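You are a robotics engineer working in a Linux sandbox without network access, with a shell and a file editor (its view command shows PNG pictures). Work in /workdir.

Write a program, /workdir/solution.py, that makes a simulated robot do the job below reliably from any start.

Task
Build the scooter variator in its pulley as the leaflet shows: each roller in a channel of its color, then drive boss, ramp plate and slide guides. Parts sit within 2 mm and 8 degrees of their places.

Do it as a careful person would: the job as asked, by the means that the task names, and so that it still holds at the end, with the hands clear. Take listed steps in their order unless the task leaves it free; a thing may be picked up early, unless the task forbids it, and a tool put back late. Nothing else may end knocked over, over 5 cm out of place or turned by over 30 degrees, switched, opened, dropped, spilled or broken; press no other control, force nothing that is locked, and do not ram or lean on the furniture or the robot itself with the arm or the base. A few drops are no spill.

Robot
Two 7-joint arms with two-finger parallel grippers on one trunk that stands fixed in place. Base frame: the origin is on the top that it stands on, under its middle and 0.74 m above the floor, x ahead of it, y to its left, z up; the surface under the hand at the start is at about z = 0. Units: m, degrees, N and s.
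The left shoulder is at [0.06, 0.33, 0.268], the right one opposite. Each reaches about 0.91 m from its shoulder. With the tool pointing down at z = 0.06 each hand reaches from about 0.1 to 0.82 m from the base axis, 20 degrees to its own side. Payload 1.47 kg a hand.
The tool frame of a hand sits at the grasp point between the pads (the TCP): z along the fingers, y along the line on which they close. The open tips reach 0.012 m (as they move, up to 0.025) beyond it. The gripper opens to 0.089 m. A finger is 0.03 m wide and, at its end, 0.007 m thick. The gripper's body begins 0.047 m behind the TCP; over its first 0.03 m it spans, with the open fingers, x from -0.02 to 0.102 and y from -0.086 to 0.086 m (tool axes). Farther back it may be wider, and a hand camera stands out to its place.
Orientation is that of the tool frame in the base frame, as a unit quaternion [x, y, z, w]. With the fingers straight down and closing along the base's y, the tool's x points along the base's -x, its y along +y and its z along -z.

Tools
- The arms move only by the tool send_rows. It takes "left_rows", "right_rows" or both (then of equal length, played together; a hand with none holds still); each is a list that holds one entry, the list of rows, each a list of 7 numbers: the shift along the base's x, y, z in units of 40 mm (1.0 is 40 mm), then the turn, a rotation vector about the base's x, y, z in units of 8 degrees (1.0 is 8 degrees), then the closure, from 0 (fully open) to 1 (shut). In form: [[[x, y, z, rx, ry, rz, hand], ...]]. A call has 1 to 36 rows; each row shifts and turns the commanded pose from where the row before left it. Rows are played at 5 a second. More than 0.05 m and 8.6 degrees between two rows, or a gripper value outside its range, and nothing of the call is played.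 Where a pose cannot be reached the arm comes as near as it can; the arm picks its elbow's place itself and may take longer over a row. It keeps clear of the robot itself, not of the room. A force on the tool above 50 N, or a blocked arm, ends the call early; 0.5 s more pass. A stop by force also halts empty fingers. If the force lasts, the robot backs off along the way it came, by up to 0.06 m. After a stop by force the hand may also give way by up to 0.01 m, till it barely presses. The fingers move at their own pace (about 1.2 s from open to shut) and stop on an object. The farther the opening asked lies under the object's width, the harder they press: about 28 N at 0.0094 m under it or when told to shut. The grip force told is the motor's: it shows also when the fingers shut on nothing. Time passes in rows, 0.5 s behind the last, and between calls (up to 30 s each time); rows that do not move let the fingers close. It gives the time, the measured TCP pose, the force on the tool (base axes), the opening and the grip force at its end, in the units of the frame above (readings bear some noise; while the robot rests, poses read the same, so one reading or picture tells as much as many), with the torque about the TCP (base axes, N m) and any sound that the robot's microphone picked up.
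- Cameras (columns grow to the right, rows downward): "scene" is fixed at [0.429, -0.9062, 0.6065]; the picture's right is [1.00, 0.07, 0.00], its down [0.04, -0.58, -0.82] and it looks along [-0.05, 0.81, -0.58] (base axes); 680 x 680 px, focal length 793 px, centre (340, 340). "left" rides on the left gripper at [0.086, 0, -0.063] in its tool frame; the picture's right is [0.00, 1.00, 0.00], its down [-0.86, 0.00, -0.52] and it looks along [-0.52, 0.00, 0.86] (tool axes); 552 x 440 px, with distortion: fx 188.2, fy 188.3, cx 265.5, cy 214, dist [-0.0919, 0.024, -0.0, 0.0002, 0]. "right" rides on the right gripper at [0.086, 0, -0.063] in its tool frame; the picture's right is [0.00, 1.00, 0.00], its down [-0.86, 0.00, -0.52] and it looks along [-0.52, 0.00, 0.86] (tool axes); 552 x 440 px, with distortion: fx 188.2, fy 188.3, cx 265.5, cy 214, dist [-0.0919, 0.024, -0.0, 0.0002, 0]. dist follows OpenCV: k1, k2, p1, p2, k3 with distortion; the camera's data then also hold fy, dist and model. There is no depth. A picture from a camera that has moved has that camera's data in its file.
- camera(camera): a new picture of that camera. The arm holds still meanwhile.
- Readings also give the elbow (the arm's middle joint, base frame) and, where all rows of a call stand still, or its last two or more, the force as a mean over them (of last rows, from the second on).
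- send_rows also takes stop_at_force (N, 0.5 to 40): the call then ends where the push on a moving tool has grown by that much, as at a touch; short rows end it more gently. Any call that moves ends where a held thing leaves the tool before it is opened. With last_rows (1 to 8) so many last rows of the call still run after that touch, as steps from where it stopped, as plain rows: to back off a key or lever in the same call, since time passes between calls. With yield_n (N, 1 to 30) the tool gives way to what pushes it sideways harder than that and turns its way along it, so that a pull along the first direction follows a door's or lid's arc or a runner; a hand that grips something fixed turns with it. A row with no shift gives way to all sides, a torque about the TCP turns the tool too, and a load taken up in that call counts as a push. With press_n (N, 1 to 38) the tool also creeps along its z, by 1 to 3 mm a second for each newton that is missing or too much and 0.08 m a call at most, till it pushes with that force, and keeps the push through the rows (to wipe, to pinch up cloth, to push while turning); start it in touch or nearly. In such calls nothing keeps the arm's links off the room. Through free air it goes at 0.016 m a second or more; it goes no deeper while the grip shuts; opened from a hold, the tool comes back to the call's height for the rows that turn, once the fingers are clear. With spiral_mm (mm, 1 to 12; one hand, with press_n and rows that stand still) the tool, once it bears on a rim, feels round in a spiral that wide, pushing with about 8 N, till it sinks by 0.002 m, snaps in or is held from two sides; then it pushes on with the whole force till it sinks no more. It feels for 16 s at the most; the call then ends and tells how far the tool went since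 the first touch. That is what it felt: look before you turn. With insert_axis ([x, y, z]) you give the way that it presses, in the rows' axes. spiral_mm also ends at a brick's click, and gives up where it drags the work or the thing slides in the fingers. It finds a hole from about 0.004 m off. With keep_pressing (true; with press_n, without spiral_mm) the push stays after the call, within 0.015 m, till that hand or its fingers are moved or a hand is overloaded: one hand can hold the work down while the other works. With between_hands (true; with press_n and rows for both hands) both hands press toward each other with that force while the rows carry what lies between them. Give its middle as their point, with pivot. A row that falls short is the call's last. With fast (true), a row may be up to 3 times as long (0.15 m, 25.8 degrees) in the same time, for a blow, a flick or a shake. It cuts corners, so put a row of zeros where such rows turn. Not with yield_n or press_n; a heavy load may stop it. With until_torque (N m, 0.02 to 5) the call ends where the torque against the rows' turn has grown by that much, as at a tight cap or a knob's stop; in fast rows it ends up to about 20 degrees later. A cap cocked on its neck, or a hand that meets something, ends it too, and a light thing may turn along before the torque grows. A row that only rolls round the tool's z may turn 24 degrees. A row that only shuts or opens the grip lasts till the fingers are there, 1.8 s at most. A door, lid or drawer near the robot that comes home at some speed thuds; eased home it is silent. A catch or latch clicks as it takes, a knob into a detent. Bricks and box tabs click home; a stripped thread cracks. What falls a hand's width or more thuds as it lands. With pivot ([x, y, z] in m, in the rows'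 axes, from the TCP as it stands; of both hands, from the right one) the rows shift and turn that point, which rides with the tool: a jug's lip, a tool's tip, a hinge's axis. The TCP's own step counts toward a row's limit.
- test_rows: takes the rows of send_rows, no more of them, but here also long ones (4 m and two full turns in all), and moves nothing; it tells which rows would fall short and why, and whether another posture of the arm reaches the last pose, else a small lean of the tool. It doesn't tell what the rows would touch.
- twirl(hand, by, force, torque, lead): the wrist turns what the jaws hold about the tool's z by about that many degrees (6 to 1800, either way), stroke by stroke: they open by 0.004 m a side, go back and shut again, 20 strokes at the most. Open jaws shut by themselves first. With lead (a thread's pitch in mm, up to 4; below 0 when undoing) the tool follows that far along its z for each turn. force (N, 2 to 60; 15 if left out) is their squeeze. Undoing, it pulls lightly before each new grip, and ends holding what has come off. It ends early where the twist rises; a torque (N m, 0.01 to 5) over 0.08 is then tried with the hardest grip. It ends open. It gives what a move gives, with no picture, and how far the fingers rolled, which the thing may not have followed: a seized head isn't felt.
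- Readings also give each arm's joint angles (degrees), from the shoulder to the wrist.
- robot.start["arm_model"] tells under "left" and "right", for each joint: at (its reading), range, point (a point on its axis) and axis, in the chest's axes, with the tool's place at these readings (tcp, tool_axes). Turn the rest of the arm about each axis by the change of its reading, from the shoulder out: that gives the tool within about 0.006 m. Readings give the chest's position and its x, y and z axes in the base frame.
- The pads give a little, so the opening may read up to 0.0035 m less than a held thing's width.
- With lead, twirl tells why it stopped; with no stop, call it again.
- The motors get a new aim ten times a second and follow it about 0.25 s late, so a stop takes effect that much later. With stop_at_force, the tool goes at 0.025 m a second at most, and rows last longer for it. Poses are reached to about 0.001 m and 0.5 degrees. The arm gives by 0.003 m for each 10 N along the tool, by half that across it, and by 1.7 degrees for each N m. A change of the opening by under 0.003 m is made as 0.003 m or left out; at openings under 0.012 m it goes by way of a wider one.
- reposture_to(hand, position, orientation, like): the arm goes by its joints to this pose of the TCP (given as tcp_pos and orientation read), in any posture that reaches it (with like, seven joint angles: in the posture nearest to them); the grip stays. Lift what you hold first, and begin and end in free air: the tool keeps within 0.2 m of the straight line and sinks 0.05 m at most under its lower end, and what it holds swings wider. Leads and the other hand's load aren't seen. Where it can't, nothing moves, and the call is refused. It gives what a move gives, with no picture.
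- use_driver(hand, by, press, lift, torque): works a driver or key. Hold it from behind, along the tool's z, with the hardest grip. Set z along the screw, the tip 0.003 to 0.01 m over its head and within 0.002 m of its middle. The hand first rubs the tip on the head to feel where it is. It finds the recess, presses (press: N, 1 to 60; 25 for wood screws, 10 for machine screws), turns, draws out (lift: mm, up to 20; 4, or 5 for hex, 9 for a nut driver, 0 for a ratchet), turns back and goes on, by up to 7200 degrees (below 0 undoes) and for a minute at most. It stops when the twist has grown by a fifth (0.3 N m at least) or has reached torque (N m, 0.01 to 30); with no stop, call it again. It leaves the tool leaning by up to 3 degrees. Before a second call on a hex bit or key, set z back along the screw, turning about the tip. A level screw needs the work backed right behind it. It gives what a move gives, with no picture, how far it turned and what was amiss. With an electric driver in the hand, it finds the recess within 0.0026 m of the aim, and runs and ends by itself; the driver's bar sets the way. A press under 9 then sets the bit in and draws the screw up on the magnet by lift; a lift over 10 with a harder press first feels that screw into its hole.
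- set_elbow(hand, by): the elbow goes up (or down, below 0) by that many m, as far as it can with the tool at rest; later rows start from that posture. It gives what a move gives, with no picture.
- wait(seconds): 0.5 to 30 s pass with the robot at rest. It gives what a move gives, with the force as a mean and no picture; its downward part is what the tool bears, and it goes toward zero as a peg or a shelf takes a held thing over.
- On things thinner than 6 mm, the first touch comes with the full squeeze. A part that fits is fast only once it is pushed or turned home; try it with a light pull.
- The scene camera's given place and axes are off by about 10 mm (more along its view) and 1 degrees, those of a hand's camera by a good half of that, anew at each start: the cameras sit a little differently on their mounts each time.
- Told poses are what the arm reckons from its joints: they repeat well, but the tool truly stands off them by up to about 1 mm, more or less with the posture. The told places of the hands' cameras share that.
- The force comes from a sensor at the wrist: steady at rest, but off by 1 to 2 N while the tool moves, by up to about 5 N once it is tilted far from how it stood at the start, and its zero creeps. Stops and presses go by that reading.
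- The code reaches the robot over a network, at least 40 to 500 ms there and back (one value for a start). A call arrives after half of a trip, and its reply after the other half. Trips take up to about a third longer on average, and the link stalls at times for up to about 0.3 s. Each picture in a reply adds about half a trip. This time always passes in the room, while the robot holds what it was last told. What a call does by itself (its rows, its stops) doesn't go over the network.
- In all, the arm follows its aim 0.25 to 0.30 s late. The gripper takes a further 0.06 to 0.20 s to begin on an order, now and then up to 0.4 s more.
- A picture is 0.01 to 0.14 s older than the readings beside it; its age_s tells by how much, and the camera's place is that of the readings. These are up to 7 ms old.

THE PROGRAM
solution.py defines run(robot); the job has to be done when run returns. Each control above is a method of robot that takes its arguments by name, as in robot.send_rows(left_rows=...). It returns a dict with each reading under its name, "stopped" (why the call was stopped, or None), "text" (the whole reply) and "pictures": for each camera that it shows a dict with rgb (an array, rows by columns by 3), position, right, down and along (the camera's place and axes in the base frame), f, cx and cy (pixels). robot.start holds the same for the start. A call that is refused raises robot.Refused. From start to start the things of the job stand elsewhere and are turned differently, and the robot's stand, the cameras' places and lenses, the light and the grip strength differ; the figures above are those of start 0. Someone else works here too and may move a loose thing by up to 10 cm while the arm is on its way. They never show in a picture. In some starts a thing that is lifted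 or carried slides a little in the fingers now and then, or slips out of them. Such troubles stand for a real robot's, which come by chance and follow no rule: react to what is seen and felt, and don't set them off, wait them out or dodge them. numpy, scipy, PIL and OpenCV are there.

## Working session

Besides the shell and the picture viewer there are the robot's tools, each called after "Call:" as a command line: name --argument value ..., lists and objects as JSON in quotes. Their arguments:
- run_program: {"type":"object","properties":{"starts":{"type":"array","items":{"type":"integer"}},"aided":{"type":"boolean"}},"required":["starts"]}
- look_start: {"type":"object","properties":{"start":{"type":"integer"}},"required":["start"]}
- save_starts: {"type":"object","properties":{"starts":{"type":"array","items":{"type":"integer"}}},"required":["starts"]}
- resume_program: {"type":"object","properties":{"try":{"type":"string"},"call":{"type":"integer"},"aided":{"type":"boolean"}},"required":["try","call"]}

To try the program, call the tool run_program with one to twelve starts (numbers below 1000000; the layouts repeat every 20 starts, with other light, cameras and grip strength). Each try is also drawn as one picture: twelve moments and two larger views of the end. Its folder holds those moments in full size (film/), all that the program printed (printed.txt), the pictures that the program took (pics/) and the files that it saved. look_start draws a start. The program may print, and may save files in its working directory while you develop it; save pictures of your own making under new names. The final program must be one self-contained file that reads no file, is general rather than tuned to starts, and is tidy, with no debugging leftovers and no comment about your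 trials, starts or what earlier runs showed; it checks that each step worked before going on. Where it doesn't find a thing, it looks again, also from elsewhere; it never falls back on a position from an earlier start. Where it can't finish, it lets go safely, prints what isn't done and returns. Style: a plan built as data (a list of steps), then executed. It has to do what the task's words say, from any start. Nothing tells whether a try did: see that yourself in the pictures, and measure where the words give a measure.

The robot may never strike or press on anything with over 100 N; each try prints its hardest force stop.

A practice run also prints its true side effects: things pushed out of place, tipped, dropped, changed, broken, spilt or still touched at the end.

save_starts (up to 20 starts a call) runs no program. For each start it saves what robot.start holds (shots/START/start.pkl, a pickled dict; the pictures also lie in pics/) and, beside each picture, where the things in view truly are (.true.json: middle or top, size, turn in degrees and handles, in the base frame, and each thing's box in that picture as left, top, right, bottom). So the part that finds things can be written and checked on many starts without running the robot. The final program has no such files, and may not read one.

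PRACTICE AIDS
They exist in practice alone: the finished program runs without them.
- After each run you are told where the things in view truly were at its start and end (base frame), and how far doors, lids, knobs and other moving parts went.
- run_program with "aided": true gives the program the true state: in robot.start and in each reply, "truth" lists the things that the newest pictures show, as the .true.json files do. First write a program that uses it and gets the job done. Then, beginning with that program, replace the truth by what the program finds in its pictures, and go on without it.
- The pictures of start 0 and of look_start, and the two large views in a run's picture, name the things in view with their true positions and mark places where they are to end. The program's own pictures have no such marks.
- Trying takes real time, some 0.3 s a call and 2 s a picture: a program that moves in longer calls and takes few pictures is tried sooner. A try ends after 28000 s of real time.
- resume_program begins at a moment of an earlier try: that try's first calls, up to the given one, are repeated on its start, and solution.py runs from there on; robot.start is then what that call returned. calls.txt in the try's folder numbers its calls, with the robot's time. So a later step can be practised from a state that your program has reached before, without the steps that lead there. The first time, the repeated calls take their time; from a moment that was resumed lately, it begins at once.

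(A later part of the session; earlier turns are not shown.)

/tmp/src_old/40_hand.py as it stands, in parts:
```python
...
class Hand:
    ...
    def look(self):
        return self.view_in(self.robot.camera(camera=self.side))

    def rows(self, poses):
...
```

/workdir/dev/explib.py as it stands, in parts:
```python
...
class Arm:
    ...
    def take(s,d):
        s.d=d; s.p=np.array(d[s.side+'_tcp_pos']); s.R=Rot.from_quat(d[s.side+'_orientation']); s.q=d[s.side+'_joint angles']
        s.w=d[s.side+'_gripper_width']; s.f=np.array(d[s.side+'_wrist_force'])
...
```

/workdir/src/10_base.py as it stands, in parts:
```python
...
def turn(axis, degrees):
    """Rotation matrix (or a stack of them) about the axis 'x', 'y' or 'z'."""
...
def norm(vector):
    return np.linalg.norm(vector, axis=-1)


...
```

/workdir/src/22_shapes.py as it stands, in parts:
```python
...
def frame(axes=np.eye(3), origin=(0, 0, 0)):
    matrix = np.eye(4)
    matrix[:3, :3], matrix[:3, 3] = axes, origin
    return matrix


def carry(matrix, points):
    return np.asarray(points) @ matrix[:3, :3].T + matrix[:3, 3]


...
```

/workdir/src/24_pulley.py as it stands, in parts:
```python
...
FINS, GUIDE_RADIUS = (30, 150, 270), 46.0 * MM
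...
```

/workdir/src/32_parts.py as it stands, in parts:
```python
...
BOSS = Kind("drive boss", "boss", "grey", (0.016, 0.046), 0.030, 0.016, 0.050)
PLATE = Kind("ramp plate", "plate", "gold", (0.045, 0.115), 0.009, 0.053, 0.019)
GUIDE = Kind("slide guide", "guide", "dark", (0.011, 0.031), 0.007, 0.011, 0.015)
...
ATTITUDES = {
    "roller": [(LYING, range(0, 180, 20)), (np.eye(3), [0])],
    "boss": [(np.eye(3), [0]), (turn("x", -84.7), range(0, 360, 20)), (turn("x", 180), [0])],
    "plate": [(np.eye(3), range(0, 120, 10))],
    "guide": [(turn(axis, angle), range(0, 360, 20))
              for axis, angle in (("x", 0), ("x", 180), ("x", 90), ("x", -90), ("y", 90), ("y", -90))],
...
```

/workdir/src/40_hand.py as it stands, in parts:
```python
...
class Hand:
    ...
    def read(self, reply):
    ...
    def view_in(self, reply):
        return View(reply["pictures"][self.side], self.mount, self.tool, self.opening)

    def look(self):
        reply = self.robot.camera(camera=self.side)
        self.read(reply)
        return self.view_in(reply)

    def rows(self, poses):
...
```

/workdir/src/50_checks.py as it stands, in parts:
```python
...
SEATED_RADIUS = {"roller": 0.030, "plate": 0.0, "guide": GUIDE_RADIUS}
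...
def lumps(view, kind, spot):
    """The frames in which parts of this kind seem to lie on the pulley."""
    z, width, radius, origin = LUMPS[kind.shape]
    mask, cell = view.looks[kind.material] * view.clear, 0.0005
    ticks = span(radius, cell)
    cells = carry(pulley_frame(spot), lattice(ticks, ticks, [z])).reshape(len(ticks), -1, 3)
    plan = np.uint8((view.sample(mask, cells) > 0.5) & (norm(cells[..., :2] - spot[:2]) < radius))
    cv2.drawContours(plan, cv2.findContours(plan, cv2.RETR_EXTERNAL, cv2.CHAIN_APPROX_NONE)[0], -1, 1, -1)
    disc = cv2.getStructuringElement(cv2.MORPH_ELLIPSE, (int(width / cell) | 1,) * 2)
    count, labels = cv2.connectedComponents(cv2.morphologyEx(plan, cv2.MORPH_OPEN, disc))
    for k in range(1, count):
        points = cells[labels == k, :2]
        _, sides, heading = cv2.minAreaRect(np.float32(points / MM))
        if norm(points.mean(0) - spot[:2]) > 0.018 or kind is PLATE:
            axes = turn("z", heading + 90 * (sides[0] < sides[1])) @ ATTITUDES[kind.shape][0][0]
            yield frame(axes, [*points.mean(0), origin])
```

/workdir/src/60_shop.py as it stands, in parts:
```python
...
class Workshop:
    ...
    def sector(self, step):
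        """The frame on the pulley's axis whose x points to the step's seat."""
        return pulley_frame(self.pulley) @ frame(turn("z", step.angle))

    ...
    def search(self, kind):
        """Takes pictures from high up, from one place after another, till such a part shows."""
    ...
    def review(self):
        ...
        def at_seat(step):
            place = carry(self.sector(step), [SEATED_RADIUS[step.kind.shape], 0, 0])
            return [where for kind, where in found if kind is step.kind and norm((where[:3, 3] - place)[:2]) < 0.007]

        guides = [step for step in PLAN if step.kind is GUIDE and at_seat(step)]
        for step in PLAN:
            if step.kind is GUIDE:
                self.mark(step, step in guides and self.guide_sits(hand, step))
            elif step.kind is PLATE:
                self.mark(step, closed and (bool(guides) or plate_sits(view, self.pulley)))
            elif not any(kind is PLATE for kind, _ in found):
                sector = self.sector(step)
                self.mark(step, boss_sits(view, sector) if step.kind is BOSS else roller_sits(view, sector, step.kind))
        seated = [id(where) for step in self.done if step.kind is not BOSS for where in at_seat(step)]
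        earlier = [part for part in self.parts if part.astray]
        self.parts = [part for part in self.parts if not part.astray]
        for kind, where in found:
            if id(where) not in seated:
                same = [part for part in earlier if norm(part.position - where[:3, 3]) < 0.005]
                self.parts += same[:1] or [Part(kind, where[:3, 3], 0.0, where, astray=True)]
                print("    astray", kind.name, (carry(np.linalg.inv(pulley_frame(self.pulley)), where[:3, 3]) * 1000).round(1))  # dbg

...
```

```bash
SEATED_RADIUS = {"roller": 0.030, "plate": 0.0, "guide": GUIDE_RADIUS}
''')
sub('/workdir/src/45_grips.py','''    cover: float        # the share of the part's face that the pads cover
''','')
E
cat > dev/debug.py <<'E'
# ======== development hooks ========
import pickle, traceback, inspect, base64, time as _time
np.set_printoptions(suppress=True, linewidth=200)
_LOG, _SHOP, _STATES, _CALLS, _LAST = [], [], {}, [0], {}
class _Robot:
    def __init__(s, r): s._r = r; s.start = r.start; s.Refused = r.Refused
    def __getattr__(s, n):
        f = getattr(s._r, n)
        def g(**k):
            _CALLS[0] += 1; d = f(**k); _LAST['reply'] = d
            if d.get('stopped') and 'as much as was asked' not in d['stopped']: print('    [call %d STOP] %s' % (_CALLS[0], d['stopped'][:200]))
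            if 'sound' in d['text'].lower() or 'click' in d['text'].lower(): print('    [sound]', [l for l in d['text'].split('\n') if 'sound' in l.lower() or 'click' in l.lower()])
            return d
        return g
_look = Hand.look
def _logged_look(self):
    v = _look(self); reply = _LAST['reply']
    tags = [f.function for f in inspect.stack()[1:3]]
    _LOG.append(dict(tag=tags[tags[0] == 'look_at'], side=self.side, pic=v.picture, tool=self.tool, w=self.opening, mount=self.mount.copy(),
                     load=None if self.load is None else (self.load.kind.name, self.load.where.copy()), truth=reply.get('truth'),
                     pulley=None if _SHOP[0].pulley is None else _SHOP[0].pulley.copy(), call=_CALLS[0], done=len(_SHOP[0].done)))
    note = ''
    T = reply.get('truth')
    if T and self.load is not None:
        pts = corners(self.load.kind.solids); mid = carry(self.tool @ self.load.where, (pts.min(0) + pts.max(0)) / 2)
        c = [t for t in T if t['name'] == self.load.kind.name]
        if c:
            t = min(c, key=lambda t: norm(t['centre'] - mid)); e = (t['centre'] - mid) @ self.tool[:3, :3] * 1000
            note += ' held %s tilt %s%s' % (e.round(1), t.get('tilt'), ' SLID' if norm(e) > 2.2 else '')
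    if T and _LOG[-1]['tag'] in ('review',):
        P = [t for t in T if t['name'] == 'variator pulley']
        for t in T:
            if P and t['name'] in ('slide guide', 'ramp plate') and t['centre'][2] > 0.04:
                d = np.subtract(t['centre'], P[0]['centre'])
                note += ' %s r%.1f z%.0f tilt%d yaw%d;' % (t['name'][-5:], norm(d[:2]) * 1e3, t['centre'][2] * 1e3, t['tilt'], wrap(t['yaw'] - P[0]['yaw'] - 30 * (t['name'] == 'slide guide'), 120))
    print('    [pic %d %s]' % (len(_LOG) - 1, _LOG[-1]['tag']) + note)
    return v
Hand.look = _logged_look
_init = Workshop.__init__
def _shop_init(self, robot):
    _SHOP.append(self); _init(self, robot)
Workshop.__init__ = _shop_init
def _reaches(self, poses):
    rows = self.rows(np.array(poses))
    t = self.robot.test_rows(**{f"{self.side}_rows": [rows]})["text"]
    ok = "every row is in reach" in t.lower()
    if not ok: print('    [unreach]', self.side, np.round(poses[-1], 3), len(rows), t[:200])
    return ok
Hand.reaches = _reaches
_attempt = Workshop.attempt
def _saving_attempt(s, step):
    if s.hand is not None:
        _STATES[_CALLS[0]] = dict(pulley=s.pulley.copy(), done=[PLAN.index(d) for d in s.done], room=dict(s.room.__dict__), bare=np.packbits(s.bare),
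            parts=[(KINDS.index(p.kind), p.position, p.doubt, p.where, p.astray) for p in s.parts], hand=s.hands.index(s.hand),
            hands=[(h.mount, h.calibrated, h.closure) for h in s.hands])
    print('    [state at call %d, cpu %.0f]' % (_CALLS[0], _time.process_time()))
    return _attempt(s, step)
Workshop.attempt = _saving_attempt
def _restore(s, blob):
    d = pickle.loads(base64.b64decode(blob))
    s.pulley = d['pulley']; s.done = {PLAN[i] for i in d['done']}; s.room = Room(np.zeros(3)); s.room.__dict__.update(d['room'])
    s.bare = np.unpackbits(d['bare'])[:s.bare.size].reshape(s.bare.shape) > 0
    s.parts = [Part(KINDS[k], *rest) for k, *rest in d['parts']]; s.hand = s.hands[d['hand']]
    for h, (m, c, cl) in zip(s.hands, d['hands']): h.mount, h.calibrated, h.closure = m, c, cl
_run = run
def run(robot):
    try:
        _run(_Robot(robot))
    except Exception:
        print('CRASH', traceback.format_exc())
    finally:
        print('[calls %d]' % _CALLS[0])
        pickle.dump(_LOG, open('log.pkl', 'wb')); pickle.dump(_STATES, open('states.pkl', 'wb'))
E
cat > dev/res.sh <<'E'
#!/bin/bash
# res.sh RUN CALL [extra.py]
cd /workdir
python3 - "$@" <<'P' > /tmp/res.py
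import sys,pickle,glob,base64
run,call=int(sys.argv[1]),int(sys.argv[2])
d=pickle.load(open(glob.glob(f'/workdir/runs/{run:03d}_*/states.pkl')[0],'rb'))[call]
print('_BLOB=%r'%base64.b64encode(pickle.dumps(d)))
print('def _look_round(s):\n    _CALLS[0]=%d\n    _restore(s,_BLOB)\nWorkshop.look_round=_look_round'%call)
if len(sys.argv)>3: print(open(sys.argv[3]).read())
P
dev/build.sh /tmp/res.py
E
cat > dev/build.sh <<'E'
#!/bin/bash
cd /workdir
if [ "$1" = final ]; then cat src/*.py | grep -v '# dbg$' > solution.py; else cat src/*.py dev/debug.py $1 > solution.py; fi
python3 -c "import ast;ast.parse(open('solution.py').read())" && wc -l solution.py
E
dev/build.sh; df -h /workdir | tail -1; du -sh runs; python3 -m pyflakes solution.py 2>&1 | head
cat > /tmp/t.py <<'E'
exec(open('/workdir/dev/ld.py').read())
for run in (15,21):
  for i,l in enumerate(load(run)):
    if l['tag']=='look_down_on' and norm(mk(l).position[:2]-l['pulley'][:2])<0.035:
        v=mk(l); c=covered(v,l['pulley'])
        print(run,i,c,[(k.name,(carry(np.linalg.inv(pulley_frame(l['pulley'])),w[:3,3])*1000).round(0).tolist(),round(bearing(w[:3,0])-l['pulley'][2])) for k in ((PLATE,GUIDE) if c else (PLATE,RED,YELLOW)) for w in lumps(v,k,l['pulley'])])
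E
python3 /tmp/t.py
```

```text
1771 solution.py
/dev/vda        252G  2.0G   80G   3% /
450M	runs
python3.13: No module named pyflakes
15 9 False [('red roller', [31.0, 1.0, 42.0], 0)]
15 14 False [('red roller', [-16.0, 26.0, 42.0], 135), ('red roller', [30.0, 0.0, 42.0], 0)]
15 19 False [('red roller', [-18.0, 24.0, 42.0], 135), ('red roller', [-14.0, -28.0, 42.0], 45), ('red roller', [30.0, -0.0, 42.0], 0)]
15 24 False [('red roller', [-16.0, -25.0, 42.0], 45), ('red roller', [-14.0, 27.0, 42.0], 135), ('red roller', [31.0, -1.0, 42.0], 0), ('yellow roller', [16.0, 26.0, 42.0], 45)]
15 29 False [('red roller', [-16.0, -26.0, 42.0], 45), ('red roller', [-15.0, 27.0, 42.0], 108), ('red roller', [30.0, -0.0, 42.0], 0), ('yellow roller', [-30.0, 1.0, 42.0], 0), ('yellow roller', [16.0, 24.0, 42.0], 135)]
15 34 False [('red roller', [-16.0, -27.0, 41.0], 45), ('red roller', [-14.0, 26.0, 41.0], 124), ('red roller', [30.0, -1.0, 41.0], 0), ('yellow roller', [-30.0, 1.0, 41.0], 0), ('yellow roller', [15.0, -27.0, 41.0], 135), ('yellow roller', [16.0, 25.0, 41.0], 45)]
15 40 False [('red roller', [-15.0, -27.0, 42.0], 45), ('red roller', [-15.0, 26.0, 42.0], 135), ('red roller', [31.0, -0.0, 42.0], 0), ('yellow roller', [-30.0, 1.0, 42.0], 0), ('yellow roller', [16.0, -26.0, 42.0], 135), ('yellow roller', [16.0, 26.0, 42.0], 45)]
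15 46 True [('ramp plate', [12.0, -10.0, 47.0], 63)]
15 52 True [('ramp plate', [-0.0, -5.0, 47.0], 8)]
15 58 True [('ramp plate', [1.0, 0.0, 47.0], 87), ('slide guide', [-37.0, 20.0, 52.0], 63), ('slide guide', [40.0, 20.0, 52.0], 117)]
15 64 True [('ramp plate', [-0.0, -0.0, 47.0], -1), ('slide guide', [-37.0, 20.0, 52.0], 63), ('slide guide', [40.0, 20.0, 52.0], 117)]
21 0 True [('ramp plate', [1.0, -0.0, 47.0], 4), ('slide guide', [-37.0, 20.0, 52.0], 90), ('slide guide', [39.0, 24.0, 52.0], 34)]
```

```bash
cd /workdir && python3 - <<'E'
def sub(path, a, b, n=1):
    s=open(path).read(); assert a in s, (path,a); open(path,'w').write(s.replace(a,b,n))
s=open('src/50_checks.py').read()
i=s.index('        points = cells[labels == k, :2]')
s=s[:i]+'''        centre = cells[labels == k, :2].mean(0)
        offsets = (cells[(cv2.dilate(np.uint8(labels == k), np.ones((9, 9))) & plan) > 0, :2] - centre) @ [1, 1j]
        heading = np.angle(-(offsets ** 4).sum(), True) / 4 if kind is GUIDE else np.angle((offsets ** 2).sum(), True) / 2
        if norm(centre - spot[:2]) > 0.018 or kind is PLATE:
            yield frame(turn("z", heading) @ ATTITUDES[kind.shape][0][0], [*centre, origin])
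'''
s=s.replace('''SEATED_RADIUS = {"roller": 0.030, "plate": 0.0, "guide": GUIDE_RADIUS}
''','''# For a seated part: how far from the axis it shows, give or take.
SEATED = {"roller": (0.030, 0.007), "boss": (0.0, 0.0), "plate": (0.0, 0.05), "guide": (GUIDE_RADIUS, 0.008)}
''')
open('src/50_checks.py','w').write(s)
sub('src/60_shop.py','''            place = carry(self.sector(step), [SEATED_RADIUS[step.kind.shape], 0, 0])
            return [where for kind, where in found if kind is step.kind and norm((where[:3, 3] - place)[:2]) < 0.007]
''','''            radius, within = SEATED[step.kind.shape]
            place = carry(self.sector(step), [radius, 0, 0])
            return [where for kind, where in found if kind is step.kind and norm((where[:3, 3] - place)[:2]) < within]
''')
sub('src/60_shop.py','for step in self.done if step.kind is not BOSS for where','for step in self.done for where')
E
python3 /tmp/t.py; dev/build.sh
```

```text
15 9 False [('red roller', [31.0, 1.0, 42.0], 4)]
15 14 False [('red roller', [-16.0, 26.0, 42.0], -55), ('red roller', [30.0, 0.0, 42.0], 2)]
15 19 False [('red roller', [-18.0, 24.0, 42.0], -55), ('red roller', [-14.0, -28.0, 42.0], -120), ('red roller', [30.0, -0.0, 42.0], 3)]
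15 24 False [('red roller', [-16.0, -25.0, 42.0], -124), ('red roller', [-14.0, 27.0, 42.0], -60), ('red roller', [31.0, -1.0, 42.0], -3), ('yellow roller', [16.0, 26.0, 42.0], -119)]
15 29 False [('red roller', [-16.0, -26.0, 42.0], -121), ('red roller', [-15.0, 27.0, 42.0], -62), ('red roller', [30.0, -0.0, 42.0], 0), ('yellow roller', [-30.0, 1.0, 42.0], -2), ('yellow roller', [16.0, 24.0, 42.0], 44)]
15 34 False [('red roller', [-16.0, -27.0, 41.0], -122), ('red roller', [-14.0, 26.0, 41.0], -59), ('red roller', [30.0, -1.0, 41.0], 1), ('yellow roller', [-30.0, 1.0, 41.0], 0), ('yellow roller', [15.0, -27.0, 41.0], -64), ('yellow roller', [16.0, 25.0, 41.0], 57)]
15 40 False [('red roller', [-15.0, -27.0, 42.0], -119), ('red roller', [-15.0, 26.0, 42.0], -57), ('red roller', [31.0, -0.0, 42.0], 1), ('yellow roller', [-30.0, 1.0, 42.0], 3), ('yellow roller', [16.0, -26.0, 42.0], -62), ('yellow roller', [16.0, 26.0, 42.0], -120)]
15 46 True [('ramp plate', [12.0, -10.0, 47.0], 57)]
15 52 True [('ramp plate', [-0.0, -5.0, 47.0], -7)]
15 58 True [('ramp plate', [1.0, 0.0, 47.0], -76), ('slide guide', [-37.0, 20.0, 52.0], -25), ('slide guide', [40.0, 20.0, 52.0], -64)]
15 64 True [('ramp plate', [-0.0, -0.0, 47.0], 14), ('slide guide', [-37.0, 20.0, 52.0], -29), ('slide guide', [40.0, 20.0, 52.0], -63)]
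21 0 True [('ramp plate', [1.0, -0.0, 47.0], 3), ('slide guide', [-37.0, 20.0, 52.0], -20), ('slide guide', [39.0, 24.0, 52.0], -56)]
1773 solution.py
```

Call:
run_program --starts '[10,0,9]' --aided true

```text
start 10: the program ran to its end; ended at 13 s after 5 calls; force stops 0; side effects: none; picture: runs/022_start10/film.png
truly, at the start (base frame, m): red roller middle [0.316, 0.417, 0.02], turned -106.0 degrees; yellow roller middle [0.302, 0.367, 0.02], turned -106.0 degrees; red roller middle [0.287, 0.317, 0.02], turned -106.0 degrees; yellow roller middle [0.368, 0.402, 0.02], turned -106.0 degrees; red roller middle [0.354, 0.352, 0.02], turned -106.0 degrees; yellow roller middle [0.339, 0.302, 0.02], turned -106.0 degrees; drive boss middle [0.421, 0.181, 0.025], turned 178.0 degrees; ramp plate middle [0.385, -0.177, 0.01], turned 11.0 degrees; slide guide middle [0.398, 0.046, 0.008], turned -16.0 degrees; slide guide middle [0.162, -0.129, 0.008], turned -151.0 degrees; slide guide middle [0.313, 0.028, 0.008], turned -66.0 degrees; roller rest middle [0.328, 0.359, 0.007], turned -106.0 degrees; variator pulley middle [0.305, 0.15, 0.035], turned -90.0 degrees; leaflet middle [0.617, 0.094, 0.133], turned -89.0 degrees
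truly, at the end (base frame, m): red roller middle [0.316, 0.417, 0.02], turned -106.0 degrees; yellow roller middle [0.302, 0.367, 0.02], turned -106.0 degrees; red roller middle [0.287, 0.317, 0.02], turned -106.0 degrees; yellow roller middle [0.368, 0.402, 0.02], turned -106.0 degrees; red roller middle [0.354, 0.352, 0.02], turned -106.0 degrees; yellow roller middle [0.339, 0.302, 0.02], turned -106.0 degrees; drive boss middle [0.421, 0.181, 0.025], turned 178.0 degrees; ramp plate middle [0.385, -0.177, 0.01], turned 11.0 degrees; slide guide middle [0.398, 0.046, 0.008], turned -16.0 degrees; slide guide middle [0.162, -0.129, 0.008], turned -151.0 degrees; slide guide middle [0.313, 0.028, 0.008], turned -66.0 degrees; variator pulley middle [0.305, 0.15, 0.035], turned -90.0 degrees; roller rest middle [0.328, 0.359, 0.007], turned -106.0 degrees; leaflet middle [0.617, 0.094, 0.133], turned -89.0 degrees
  first look [  0.613   0.085 -90.2  ] 2.59 [0.304 0.138 0.   ] 3.93
red roller at 0 degrees
    [state at call 0, cpu 1]
CRASH Traceback (most recent call last):
  File "solution.py", line 1768, in run
    _run(_Robot(robot))
    ~~~~^^^^^^^^^^^^^^^
  File "solution.py", line 1694, in run
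    execute(shop, PLAN)
    ~~~~~~~^^^^^^^^^^^^
  File "solution.py", line 1681, in execute
    shop.attempt(step)
    ~~~~~~~~~~~~^^^^^^
  File "solution.py", line 1757, in _saving_attempt
    return _attempt(s, step)
  File "solution.py", line 1619, in attempt
    self.take_over(self.hand or self.nearest_hand())
    ~~~~~~~~~~~~~~^^^^^^^^^^^^^^^^^^^^^^^^^^^^^^^^^^
  File "solution.py", line 1257, in take_over
    self.calibrate(hand)
    ~~~~~~~~~~~~~~^^^^^^
  File "solution.py", line 1309, in calibrate
    view = hand.look()
  File "solution.py", line 1717, in _logged_look
    v = _look(self); reply = _LAST['reply']
  File "solution.py", line 861, in look
    self.read(reply)
    ~~~~~~~~~^^^^^^^
  File "solution.py", line 847, in read
    orientation = Rotation.from_quat(reply[f"{self.side}_orientation"])
                                     ~~~~~^^^^^^^^^^^^^^^^^^^^^^^^^^^^
KeyError: 'left_orientation'

[calls 5]

start 0: the program ran to its end; ended at 17 s after 6 calls; force stops 0; side effects: none; picture: runs/022_start0/film.png
truly, at the start (base frame, m): red roller middle [0.218, 0.021, 0.02], turned -48.0 degrees; yellow roller middle [0.253, -0.018, 0.02], turned -48.0 degrees; red roller middle [0.288, -0.056, 0.02], turned -48.0 degrees; yellow roller middle [0.258, 0.057, 0.02], turned -48.0 degrees; red roller middle [0.293, 0.019, 0.02], turned -48.0 degrees; yellow roller middle [0.328, -0.02, 0.02], turned -48.0 degrees; drive boss middle [0.48, -0.143, 0.025], turned 144.0 degrees; ramp plate middle [0.562, -0.293, 0.01], turned -159.0 degrees; slide guide middle [0.22, -0.14, 0.008], turned 153.0 degrees; slide guide middle [0.261, -0.301, 0.008], turned 139.0 degrees; slide guide middle [0.463, -0.434, 0.008], turned -175.0 degrees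; leaflet middle [0.622, -0.009, 0.133], turned -44.0 degrees; variator pulley middle [0.357, -0.209, 0.035], turned -45.0 degrees; roller rest middle [0.273, 0.0, 0.007], turned -48.0 degrees
truly, at the end (base frame, m): red roller middle [0.218, 0.021, 0.02], turned -48.0 degrees; yellow roller middle [0.253, -0.018, 0.02], turned -48.0 degrees; red roller middle [0.288, -0.056, 0.02], turned -48.0 degrees; yellow roller middle [0.258, 0.057, 0.02], turned -48.0 degrees; red roller middle [0.293, 0.019, 0.02], turned -48.0 degrees; yellow roller middle [0.328, -0.02, 0.02], turned -48.0 degrees; drive boss middle [0.48, -0.143, 0.025], turned 144.0 degrees; ramp plate middle [0.562, -0.293, 0.01], turned -159.0 degrees; slide guide middle [0.22, -0.14, 0.008], turned 153.0 degrees; slide guide middle [0.261, -0.301, 0.008], turned 139.0 degrees; slide guide middle [0.463, -0.434, 0.008], turned -175.0 degrees; variator pulley middle [0.357, -0.209, 0.035], turned -45.0 degrees; roller rest middle [0.273, 0.0, 0.007], turned -48.0 degrees; leaflet middle [0.622, -0.009, 0.133], turned -44.0 degrees
  first look [  0.624  -0.005 -44.4  ] 2.84 [ 0.358 -0.204  0.   ] 3.77
red roller at 0 degrees
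    [state at call 0, cpu 1]
CRASH Traceback (most recent call last):
  File "solution.py", line 1768, in run
    _run(_Robot(robot))
    ~~~~^^^^^^^^^^^^^^^
  File "solution.py", line 1694, in run
    execute(shop, PLAN)
    ~~~~~~~^^^^^^^^^^^^
  File "solution.py", line 1681, in execute
    shop.attempt(step)
    ~~~~~~~~~~~~^^^^^^
  File "solution.py", line 1757, in _saving_attempt
    return _attempt(s, step)
  File "solution.py", line 1619, in attempt
    self.take_over(self.hand or self.nearest_hand())
    ~~~~~~~~~~~~~~^^^^^^^^^^^^^^^^^^^^^^^^^^^^^^^^^^
  File "solution.py", line 1257, in take_over
    self.calibrate(hand)
    ~~~~~~~~~~~~~~^^^^^^
  File "solution.py", line 1309, in calibrate
    view = hand.look()
  File "solution.py", line 1717, in _logged_look
    v = _look(self); reply = _LAST['reply']
  File "solution.py", line 861, in look
    self.read(reply)
    ~~~~~~~~~^^^^^^^
  File "solution.py", line 847, in read
    orientation = Rotation.from_quat(reply[f"{self.side}_orientation"])
                                     ~~~~~^^^^^^^^^^^^^^^^^^^^^^^^^^^^
KeyError: 'right_orientation'

[calls 6]

start 9: the program ran to its end; ended at 10 s after 5 calls; force stops 0; side effects: none; picture: runs/022_start9/film.png
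truly, at the start (base frame, m): red roller middle [0.429, 0.445, 0.02], turned -126.0 degrees; yellow roller middle [0.398, 0.403, 0.02], turned -126.0 degrees; red roller middle [0.368, 0.361, 0.02], turned -126.0 degrees; yellow roller middle [0.472, 0.413, 0.02], turned -126.0 degrees; red roller middle [0.442, 0.371, 0.02], turned -126.0 degrees; yellow roller middle [0.411, 0.329, 0.02], turned -126.0 degrees; drive boss middle [0.56, 0.19, 0.025], turned -136.0 degrees; ramp plate middle [0.202, 0.057, 0.01], turned 17.0 degrees; slide guide middle [0.474, 0.138, 0.008], turned 32.0 degrees; slide guide middle [0.321, -0.002, 0.008], turned -58.0 degrees; leaflet middle [0.636, 0.021, 0.133], turned -146.0 degrees; roller rest middle [0.42, 0.386, 0.007], turned -126.0 degrees; variator pulley middle [0.357, 0.209, 0.035], turned -135.0 degrees
truly, at the end (base frame, m): red roller middle [0.429, 0.445, 0.02], turned -126.0 degrees; yellow roller middle [0.398, 0.403, 0.02], turned -126.0 degrees; red roller middle [0.368, 0.361, 0.02], turned -126.0 degrees; yellow roller middle [0.472, 0.413, 0.02], turned -126.0 degrees; red roller middle [0.442, 0.371, 0.02], turned -126.0 degrees; yellow roller middle [0.411, 0.329, 0.02], turned -126.0 degrees; drive boss middle [0.56, 0.19, 0.025], turned -136.0 degrees; ramp plate middle [0.202, 0.057, 0.01], turned 17.0 degrees; slide guide middle [0.474, 0.138, 0.008], turned 32.0 degrees; slide guide middle [0.065, 0.119, 0.008], turned 97.0 degrees; slide guide middle [0.321, -0.002, 0.008], turned -58.0 degrees; variator pulley middle [0.357, 0.209, 0.035], turned -135.0 degrees; roller rest middle [0.42, 0.386, 0.007], turned -126.0 degrees; leaflet middle [0.636, 0.021, 0.133], turned -146.0 degrees; belt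 cleaner can middle [0.255, -0.467, 0.095], turned -121.0 degrees
  first look [   0.638    0.021 -145.   ] 2.78 [0.352 0.204 0.   ] 3.46
red roller at 0 degrees
    [state at call 0, cpu 1]
CRASH Traceback (most recent call last):
  File "solution.py", line 1768, in run
    _run(_Robot(robot))
    ~~~~^^^^^^^^^^^^^^^
  File "solution.py", line 1694, in run
    execute(shop, PLAN)
    ~~~~~~~^^^^^^^^^^^^
  File "solution.py", line 1681, in execute
    shop.attempt(step)
    ~~~~~~~~~~~~^^^^^^
  File "solution.py", line 1757, in _saving_attempt
    return _attempt(s, step)
  File "solution.py", line 1619, in attempt
    self.take_over(self.hand or self.nearest_hand())
    ~~~~~~~~~~~~~~^^^^^^^^^^^^^^^^^^^^^^^^^^^^^^^^^^
  File "solution.py", line 1257, in take_over
    self.calibrate(hand)
    ~~~~~~~~~~~~~~^^^^^^
  File "solution.py", line 1309, in calibrate
    view = hand.look()
  File "solution.py", line 1717, in _logged_look
    v = _look(self); reply = _LAST['reply']
  File "solution.py", line 861, in look
    self.read(reply)
    ~~~~~~~~~^^^^^^^
  File "solution.py", line 847, in read
    orientation = Rotation.from_quat(reply[f"{self.side}_orientation"])
                                     ~~~~~^^^^^^^^^^^^^^^^^^^^^^^^^^^^
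KeyError: 'left_orientation'

[calls 5]
```

```bash
cd /workdir && python3 - <<'E'
def sub(path, a, b, n=1):
    s=open(path).read(); assert a in s, (path,a); open(path,'w').write(s.replace(a,b,n))
sub('src/40_hand.py','''        reply = self.robot.camera(camera=self.side)
        self.read(reply)
        return self.view_in(reply)
''','''        return self.view_in(self.robot.camera(camera=self.side))
''')
E
cat > dev/ev.py <<'E'
"""ev.py RUN [verbose]: events of each start of a run"""
import sys,glob,re
for run in sys.argv[1].split(','):
  for d in sorted(glob.glob(f'/workdir/runs/{int(run):03d}_*'),key=lambda s:int(s.split('start')[-1])):
    print('==',d.split('/')[-1]); last=''
    for l in open(d+'/printed.txt'):
        l=l.rstrip()
        if '[state at' in l: last=re.search(r'call (\d+)',l).group(1)
        if (not l.startswith(' ') and (':' in l or 'built' in l or '[calls' in l)) or any(k in l for k in ('STOP','astray','SLID','?','CRASH','Error','set down','slide True')):
            print(' ',last,l.strip()[:170])
E
dev/build.sh
```

```text
1771 solution.py
```

Call:
run_program --starts '[10,0,9]' --aided true

```text
start 10: the program ran to its end; ended at 731 s after 539 calls; force stops 0; side effects: none; picture: runs/023_start10/film.png
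truly, at the start (base frame, m): red roller middle [0.316, 0.417, 0.02], turned -106.0 degrees; yellow roller middle [0.302, 0.367, 0.02], turned -106.0 degrees; red roller middle [0.287, 0.317, 0.02], turned -106.0 degrees; yellow roller middle [0.368, 0.402, 0.02], turned -106.0 degrees; red roller middle [0.354, 0.352, 0.02], turned -106.0 degrees; yellow roller middle [0.339, 0.302, 0.02], turned -106.0 degrees; drive boss middle [0.421, 0.181, 0.025], turned 178.0 degrees; ramp plate middle [0.385, -0.177, 0.01], turned 11.0 degrees; slide guide middle [0.398, 0.046, 0.008], turned -16.0 degrees; slide guide middle [0.162, -0.129, 0.008], turned -151.0 degrees; slide guide middle [0.313, 0.028, 0.008], turned -66.0 degrees; roller rest middle [0.328, 0.359, 0.007], turned -106.0 degrees; variator pulley middle [0.305, 0.15, 0.035], turned -90.0 degrees; leaflet middle [0.617, 0.094, 0.133], turned -89.0 degrees
truly, at the end (base frame, m): drive boss middle [0.305, 0.149, 0.041], turned 155.0 degrees; ramp plate middle [0.305, 0.15, 0.055], turned 38.0 degrees; slide guide middle [0.259, 0.143, 0.056], turned -172.0 degrees; slide guide middle [0.334, 0.114, 0.056], turned -53.0 degrees; slide guide middle [0.322, 0.192, 0.056], turned 68.0 degrees; variator pulley middle [0.305, 0.149, 0.035], turned -82.0 degrees; roller rest middle [0.328, 0.359, 0.007], turned -106.0 degrees; leaflet middle [0.617, 0.094, 0.133], turned -89.0 degrees
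   notch 37 -0.28
      slide True [-1.6  0.4 11.7] [-0.2  0.5  2.4]
      slide True [-1.2 -0.1 11.6] [-0.6  0.9  2.4]
      slide True [-0.5  0.8 11.5] [-0.1  0.7  2.1]
      slide True [-2.7 -0.3 11.8] [-0.2  0.9  2.8]
slide guide at 150 degrees: the slide guide does not go in
    set down [  0.182   0.049   0.032 150.      0.   ] [ 0.6 -0.5 -0.1]
    [pic 79 recover]
    [pic 80 review] plate r1.0 z55 tilt0 yaw0; guide r45.4 z56 tilt0 yaw0; guide r45.7 z56 tilt0 yaw-1;
    pulley [ 0.2  -0.13 -0.03 -0.35] 60.0
    [pic 81 guide_sits]
    [pic 82 guide_sits]
    guide 30 [-0.1  0.3  0.8]
    [pic 83 guide_sits]
    [pic 84 guide_sits]
    guide 150 [-0.3  0.7  0.3]
slide guide at 270 degrees
    [state at call 477, cpu 41]
    choices [(4.6, [0.18, 0.05], 'left', True), (4.0, [0.18, 0.05], 'right', True), (1.0, [0.18, 0.05], 'left', False)]
    [pic 85 examine]
    [pic 86 examine]
    hypotheses [(0, 0.078), (0, 0.08), (0, 0.127), (1, 0.138), (1, 0.137), (1, 0.165)]
    tilted 3.3 0.08
    examined [183.7  48.    7.9] 0.3 [183.3  48.   -0.5] 150.1 up [0. 0. 1.] 0.078
    choices [(3.9, [0.18, 0.05], 'left', True), (3.8, [0.18, 0.05], 'right', True), (1.0, [0.18, 0.05], 'left', False)]
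    [pic 87 pick]
    again [ 0.1  0.  -0.4] 0.035 grasp [-30.   0.] 0.017 0.031
    gripped 0.0167 [-0.1 -0.   0.3] [ 0.4 -0.3 -0.1]
    [pic 88 seat_guide] held [0.5 0.2 0.4] tilt 0
    pulley [-0.29  0.63 -0.09  0.4 ] 26.0
    notch 18 0.49
      slide False [-0.6  0.3  8.2] [ 0.2 -0.2  0.6]
      slide False [-0.4  0.1  7.3] [-2.9 -0.2  1.9]
      slide True [-0.6  0.5  6.7] [-3.   0.4  0.6]
      slide False [-2.2  0.3  8.2] [ 0.7  0.3 -0.1]
      slide False [-0.8  0.5  6.7] [-2.9 -0.3  1.4]
      slide True [-0.9  0.3  6.4] [-1.   0.2  0.9]
      slide False [-0.6 -0.4  8.4] [0.  0.5 1. ]
      slide True [-0.7 -0.1  8.2] [-1.3  0.5  0.1]
      slide False [-3.5  0.4  8.3] [ 0.9  0.3 -0.1]
      slide False [-0.8 -0.2  7.1] [0.2 0.4 0. ]
      slide False [-1.1 -0.   3.9] [0.9 0.6 0.2]
      slide False [-2.5  0.  -0.3] [ 1.6 -0.4 -0.3]
    [pic 89 review] plate r1.0 z55 tilt0 yaw0; guide r46.4 z56 tilt0 yaw0; guide r45.5 z56 tilt0 yaw-1; guide r46.2 z56 tilt0 yaw0;
    pulley [-0.13 -0.7   0.7  -0.27] 57.0
    [pic 90 guide_sits]
    [pic 91 guide_sits]
    guide 30 [0.4 0.1 0.7]
    [pic 92 guide_sits]
    [pic 93 guide_sits]
    guide 150 [0.2 0.2 0.8]
    [pic 94 guide_sits]
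    [pic 95 guide_sits]
    guide 270 [0.3 0.1 0.2]
The variator is built.
[calls 539]

start 0: the program ran to its end; ended at 434 s after 290 calls; force stops 0; side effects: none; picture: runs/023_start0/film.png
truly, at the start (base frame, m): red roller middle [0.218, 0.021, 0.02], turned -48.0 degrees; yellow roller middle [0.253, -0.018, 0.02], turned -48.0 degrees; red roller middle [0.288, -0.056, 0.02], turned -48.0 degrees; yellow roller middle [0.258, 0.057, 0.02], turned -48.0 degrees; red roller middle [0.293, 0.019, 0.02], turned -48.0 degrees; yellow roller middle [0.328, -0.02, 0.02], turned -48.0 degrees; drive boss middle [0.48, -0.143, 0.025], turned 144.0 degrees; ramp plate middle [0.562, -0.293, 0.01], turned -159.0 degrees; slide guide middle [0.22, -0.14, 0.008], turned 153.0 degrees; slide guide middle [0.261, -0.301, 0.008], turned 139.0 degrees; slide guide middle [0.463, -0.434, 0.008], turned -175.0 degrees; leaflet middle [0.622, -0.009, 0.133], turned -44.0 degrees; variator pulley middle [0.357, -0.209, 0.035], turned -45.0 degrees; roller rest middle [0.273, 0.0, 0.007], turned -48.0 degrees
truly, at the end (base frame, m): red roller middle [0.379, -0.228, 0.036], turned -38.0 degrees; yellow roller middle [0.335, -0.19, 0.036], turned 139.0 degrees; red roller middle [0.363, -0.181, 0.036], turned -101.0 degrees; yellow roller middle [0.385, -0.199, 0.036], turned -161.0 degrees; red roller middle [0.33, -0.219, 0.036], turned -161.0 degrees; yellow roller middle [0.352, -0.237, 0.036], turned -101.0 degrees; drive boss middle [0.494, -0.133, 0.015], turned 123.0 degrees; ramp plate middle [0.562, -0.293, 0.01], turned -159.0 degrees; slide guide middle [0.22, -0.14, 0.008], turned 153.0 degrees; slide guide middle [0.261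, -0.301, 0.008], turned 139.0 degrees; slide guide middle [0.463, -0.434, 0.008], turned -175.0 degrees
gain [-0.   0.1 -0.1] 0.029 grasp [-49.   0.] 0.015 0.028999999999999998
    gripped 0.0151 [-0.2  0.2 -0.1] [-0.1  0.4  0.3]
    [pic 44 seat_straight] held [0.5 0.2 0.4] tilt 90
    pulley [-0.23  0.07 -0.06  0.59] 47.0
    down [-0.4 -0.4  0.5 -0.1 -0. ] [-0.4  0.5  0.3]
    [pic 45 review]
    pulley [ 0.9   0.08 -1.57 -0.7 ] 116.0
    roller? [1.   0.84 0.  ]
drive boss
    [state at call 255, cpu 20]
    choices [(4.4, [0.5, -0.15], 'right', True), (3.7, [0.5, -0.15], 'left', True), (2.7, [0.46, -0.01], 'right', True)]
    [pic 46 examine]
    [pic 47 examine]
    hypotheses [(0, 0.154), (0, 0.167), (1, 0.616), (1, 0.62), (1, 0.657), (1, 0.647), (1, 0.634), (1, 0.661)]
    tilted 1.1 0.15
    examined [ 484.3 -141.4   40.1] 0.7 [ 481.  -142.3   -0.3] 0.0 up [0. 0. 1.] 0.154
    choices [(5.1, [0.48, -0.14], 'right', True), (4.4, [0.48, -0.14], 'left', True), (1.0, [0.48, -0.14], 'right', False)]
    [pic 48 pick]
    again [-0.4 -0.2 -0.9] 0.061 grasp [120.   0.] 0.02 0.034
    gripped 0.0201 [ 0.  -0.2 -0.1] [0.  0.3 0.4]
    [call 273 STOP] stopped in row 5 (right hand): the held thing left the tool; the commanded pose is now the measured one
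drive boss: the drive boss slipped out of the fingers
    [pic 49 recover]
    [pic 50 review]
    pulley [ 0.5  -0.41  0.05  0.28] 115.0
    roller? [1.   0.87 0.  ]
    roller? [1.   0.78 0.  ]
drive boss
    [state at call 281, cpu 31]
    choices [(3.9, [0.49, -0.14], 'right', True), (3.2, [0.49, -0.14], 'left', True), (-0.2, [0.49, -0.14], 'right', False)]
    [pic 51 examine]
    [pic 52 examine]
drive boss: the drive boss is not where it was seen
drive boss
    [state at call 287, cpu 33]
    choices [(-0.7, [0.14, -0.3], 'left', False), (-1.1, [0.09, 0.25], 'right', False), (-1.4, [0.14, -0.3], 'right', False)]
drive boss: the left hand finds no way
drive boss
    [state at call 289, cpu 36]
drive boss: the left hand finds no way
drive boss
    [state at call 289, cpu 37]
drive boss: the left hand finds no way
drive boss
    [state at call 289, cpu 37]
drive boss: the left hand finds no way
drive boss
    [state at call 289, cpu 38]
drive boss: the left hand finds no way
drive boss
    [state at call 289, cpu 38]
drive boss: the left hand finds no way
drive boss
    [state at call 289, cpu 39]
drive boss: the left hand finds no way
Giving up: the drive boss has failed 9 times
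Not done: drive boss, ramp plate, slide guide at 30 degrees, slide guide at 150 degrees, slide guide at 270 degrees
[calls 290]

start 9: the program ran to its end; ended at 1271 s after 807 calls; force stops 0; side effects: none; picture: runs/023_start9/film.png
truly, at the start (base frame, m): red roller middle [0.429, 0.445, 0.02], turned -126.0 degrees; yellow roller middle [0.398, 0.403, 0.02], turned -126.0 degrees; red roller middle [0.368, 0.361, 0.02], turned -126.0 degrees; yellow roller middle [0.472, 0.413, 0.02], turned -126.0 degrees; red roller middle [0.442, 0.371, 0.02], turned -126.0 degrees; yellow roller middle [0.411, 0.329, 0.02], turned -126.0 degrees; drive boss middle [0.56, 0.19, 0.025], turned -136.0 degrees; ramp plate middle [0.202, 0.057, 0.01], turned 17.0 degrees; slide guide middle [0.474, 0.138, 0.008], turned 32.0 degrees; slide guide middle [0.321, -0.002, 0.008], turned -58.0 degrees; leaflet middle [0.636, 0.021, 0.133], turned -146.0 degrees; roller rest middle [0.42, 0.386, 0.007], turned -126.0 degrees; variator pulley middle [0.357, 0.209, 0.035], turned -135.0 degrees
truly, at the end (base frame, m): drive boss middle [0.357, 0.209, 0.041], turned -148.0 degrees; ramp plate middle [0.356, 0.208, 0.055], turned 108.0 degrees; slide guide middle [0.4, 0.222, 0.056], turned 17.0 degrees; slide guide middle [0.323, 0.239, 0.056], turned 138.0 degrees; variator pulley middle [0.357, 0.208, 0.035], turned -132.0 degrees; roller rest middle [0.42, 0.386, 0.007], turned -126.0 degrees; leaflet middle [0.636, 0.021, 0.133], turned -146.0 degrees; belt cleaner can middle [0.255, -0.467, 0.095], turned -121.0 degrees
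ll short: row 4, 5, 6 (row 4: the arm would meet the other arm; short by 0.039 m and 10.0 degrees; no clear posture reaches the last pose from here)
    [unreach] right [  0.056   0.108   0.28  180.      0.   ] 6 right hand would fall short: row 4, 5, 6 (row 4: the arm would meet the other arm; short by 0.05 m and 11.0 degrees; another posture of the arm reaches the last pose)
    [pic 154 search]
    [pic 155 search]
    choices [(0.5, [0.41, 0.31], 'left', True), (0.2, [0.35, 0.34], 'left', True), (-2.7, [0.41, 0.31], 'right', False)]
    [pic 156 examine]
slide guide at 270 degrees: the slide guide is not where it was seen
slide guide at 270 degrees
    [state at call 717, cpu 62]
    choices []
    [pic 157 search]
    [pic 158 search]
    [pic 159 search]
    [pic 160 search]
    [pic 161 search]
    [pic 162 search]
    [pic 163 search]
    [pic 164 search]
    [pic 165 search]
    choices [(-3.4, [0.38, 0.31], 'right', False), (-3.8, [0.38, 0.31], 'left', False)]
    [pic 166 examine]
slide guide at 270 degrees: the slide guide is not where it was seen
slide guide at 270 degrees
    [state at call 750, cpu 62]
    choices []
    [pic 167 search]
    [pic 168 search]
    [pic 169 search]
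    choices [(-3.3, [0.39, 0.31], 'right', False), (-3.6, [0.39, 0.31], 'left', False)]
    [pic 170 examine]
slide guide at 270 degrees: the slide guide is not where it was seen
slide guide at 270 degrees
    [state at call 762, cpu 63]
    choices []
    [pic 171 search]
    [pic 172 search]
    [pic 173 search]
    [pic 174 search]
    [unreach] right [  0.156   0.208   0.28  180.      0.   ] 6 right hand would fall short: row 4, 5, 6 (row 4: the arm would meet the other arm; short by 0.035 m and 9.0 degrees; no clear posture reaches the last pose from here)
    [unreach] right [  0.056   0.108   0.28  180.      0.   ] 6 right hand would fall short: row 4, 5, 6 (row 4: the arm would meet the other arm; short by 0.047 m and 10.0 degrees; another posture of the arm reaches the last pose)
    [pic 175 search]
    [pic 176 search]
    [pic 177 search]
    [pic 178 search]
    [pic 179 search]
    [pic 180 search]
    [pic 181 search]
    [pic 182 search]
    choices [(1.2, [0.41, 0.31], 'left', True), (0.9, [0.35, 0.34], 'left', True), (0.3, [0.37, 0.32], 'left', True)]
    [pic 183 examine]
slide guide at 270 degrees: the slide guide is not where it was seen
Giving up: the slide guide at 270 degrees has failed 9 times
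Not done: slide guide at 270 degrees
[calls 807]
```

```bash
cd /workdir && python3 - <<'E'
s=open('dev/debug.py').read()
s=s.replace("class _Robot:","""import builtins as _b
_TRACE = open('trace.txt', 'w')
def print(*a):
    _b.print(*a, file=_TRACE, flush=True)
    t = ' '.join(map(str, a))
    if t.startswith(('The variator', 'Not done', 'CRASH')): _b.print(t[-400:])
class _Robot:""")
open('dev/debug.py','w').write(s)
s=open('dev/ev.py').read()
s=s.replace("open(d+'/printed.txt')","open(d+'/trace.txt' if os.path.exists(d+'/trace.txt') else d+'/printed.txt')").replace("import sys,","import os,sys,")
open('dev/ev.py','w').write(s)
E
python3 dev/ev.py 23 | cut -c1-150 | head -90
```

```text
== 023_start0
  0 roller? [0.   0.44 0.  ]
  0 roller? [0.   0.37 0.  ]
  47 boss? 0.059322033 0.16101694
  76 roller? [0.   0.41 0.  ]
  106 yellow roller at 60 degrees: the fingers missed the yellow roller
  130 roller? [1.   0.75 0.  ]
  159 yellow roller at 60 degrees: the yellow roller does not go in
  159 set down [  0.24   -0.1     0.036 330.      0.   ] [ 0.4  0.3 -0.1]
  159 roller? [1.   0.79 0.  ]
  159 roller? [0.   0.36 0.  ]
  197 roller? [1.   0.72 0.  ]
  197 boss? 0.08984375 0.2734375
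  226 roller? [1.   0.84 0.  ]
  255 [call 273 STOP] stopped in row 5 (right hand): the held thing left the tool; the commanded pose is now the measured one
  255 drive boss: the drive boss slipped out of the fingers
  255 roller? [1.   0.87 0.  ]
  255 roller? [1.   0.78 0.  ]
  281 drive boss: the drive boss is not where it was seen
  287 drive boss: the left hand finds no way
  289 drive boss: the left hand finds no way
  289 drive boss: the left hand finds no way
  289 drive boss: the left hand finds no way
  289 drive boss: the left hand finds no way
  289 drive boss: the left hand finds no way
  289 drive boss: the left hand finds no way
  289 Giving up: the drive boss has failed 9 times
  289 Not done: drive boss, ramp plate, slide guide at 30 degrees, slide guide at 150 degrees, slide guide at 270 degrees
  289 [calls 290]
== 023_start9
  75 boss? 0.042056073 0.18691587
  104 boss? 0.05909091 0.21363635
  133 [call 151 STOP] stopped in row 26 (left hand): the held thing left the tool; the commanded pose is now the measured one
  133 yellow roller at 180 degrees: the yellow roller slipped out of the fingers
  217 drive boss: the drive boss is not where it was seen
  220 [call 238 STOP] stopped in row 7 (left hand): the held thing left the tool; the commanded pose is now the measured one
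  220 drive boss: the drive boss slipped out of the fingers
  220 roller? [1.  0.8 0. ]
  246 roller? [1.   0.86 0.  ]
  314 set down [  0.327   0.057   0.03  120.     -6.   ] [1.  0.1 0.6]
  398 slide True [0.9 0.6 6.4] [-0.8  0.1  0.2]
  496 slide guide at 270 degrees: the slide guide is not where it was seen
  541 slide guide at 270 degrees: the slide guide is not where it was seen
  587 slide guide at 270 degrees: the slide guide is not where it was seen
  622 slide guide at 270 degrees: the slide guide is not where it was seen
  671 slide guide at 270 degrees: the slide guide is not where it was seen
  717 slide guide at 270 degrees: the slide guide is not where it was seen
  750 slide guide at 270 degrees: the slide guide is not where it was seen
  762 slide guide at 270 degrees: the slide guide is not where it was seen
  762 Giving up: the slide guide at 270 degrees has failed 9 times
  762 Not done: slide guide at 270 degrees
  762 [calls 807]
== 023_start10
  104 roller? [1.   0.82 0.  ]
  133 yellow roller at 180 degrees: the yellow roller does not go in
  133 set down [  0.18    0.05    0.036 180.      0.   ] [ 0.7 -0.8  1.8]
  133 roller? [1.   0.79 0.  ]
  133 boss? 0.07291667 0.1736111
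  172 roller? [1.   0.78 0.  ]
  201 roller? [1.  0.8 0. ]
  259 ramp plate: the ramp plate does not go in
  259 set down [ 0.181  0.021  0.035 30.     0.   ] [-0.2 -0.6  0.3]
  372 slide True [0.1 0.9 3.4] [-1.   0.   2.2]
  372 slide True [-0.6  0.1  2.2] [-0.7  0.5  2.3]
  420 slide True [-1.6  0.4 11.7] [-0.2  0.5  2.4]
  420 slide True [-1.2 -0.1 11.6] [-0.6  0.9  2.4]
  420 slide True [-0.5  0.8 11.5] [-0.1  0.7  2.1]
  420 slide True [-2.7 -0.3 11.8] [-0.2  0.9  2.8]
  420 slide guide at 150 degrees: the slide guide does not go in
  420 set down [  0.182   0.049   0.032 150.      0.   ] [ 0.6 -0.5 -0.1]
  477 slide True [-0.6  0.5  6.7] [-3.   0.4  0.6]
  477 slide True [-0.9  0.3  6.4] [-1.   0.2  0.9]
  477 slide True [-0.7 -0.1  8.2] [-1.3  0.5  0.1]
  477 The variator is built.
  477 [calls 539]
```

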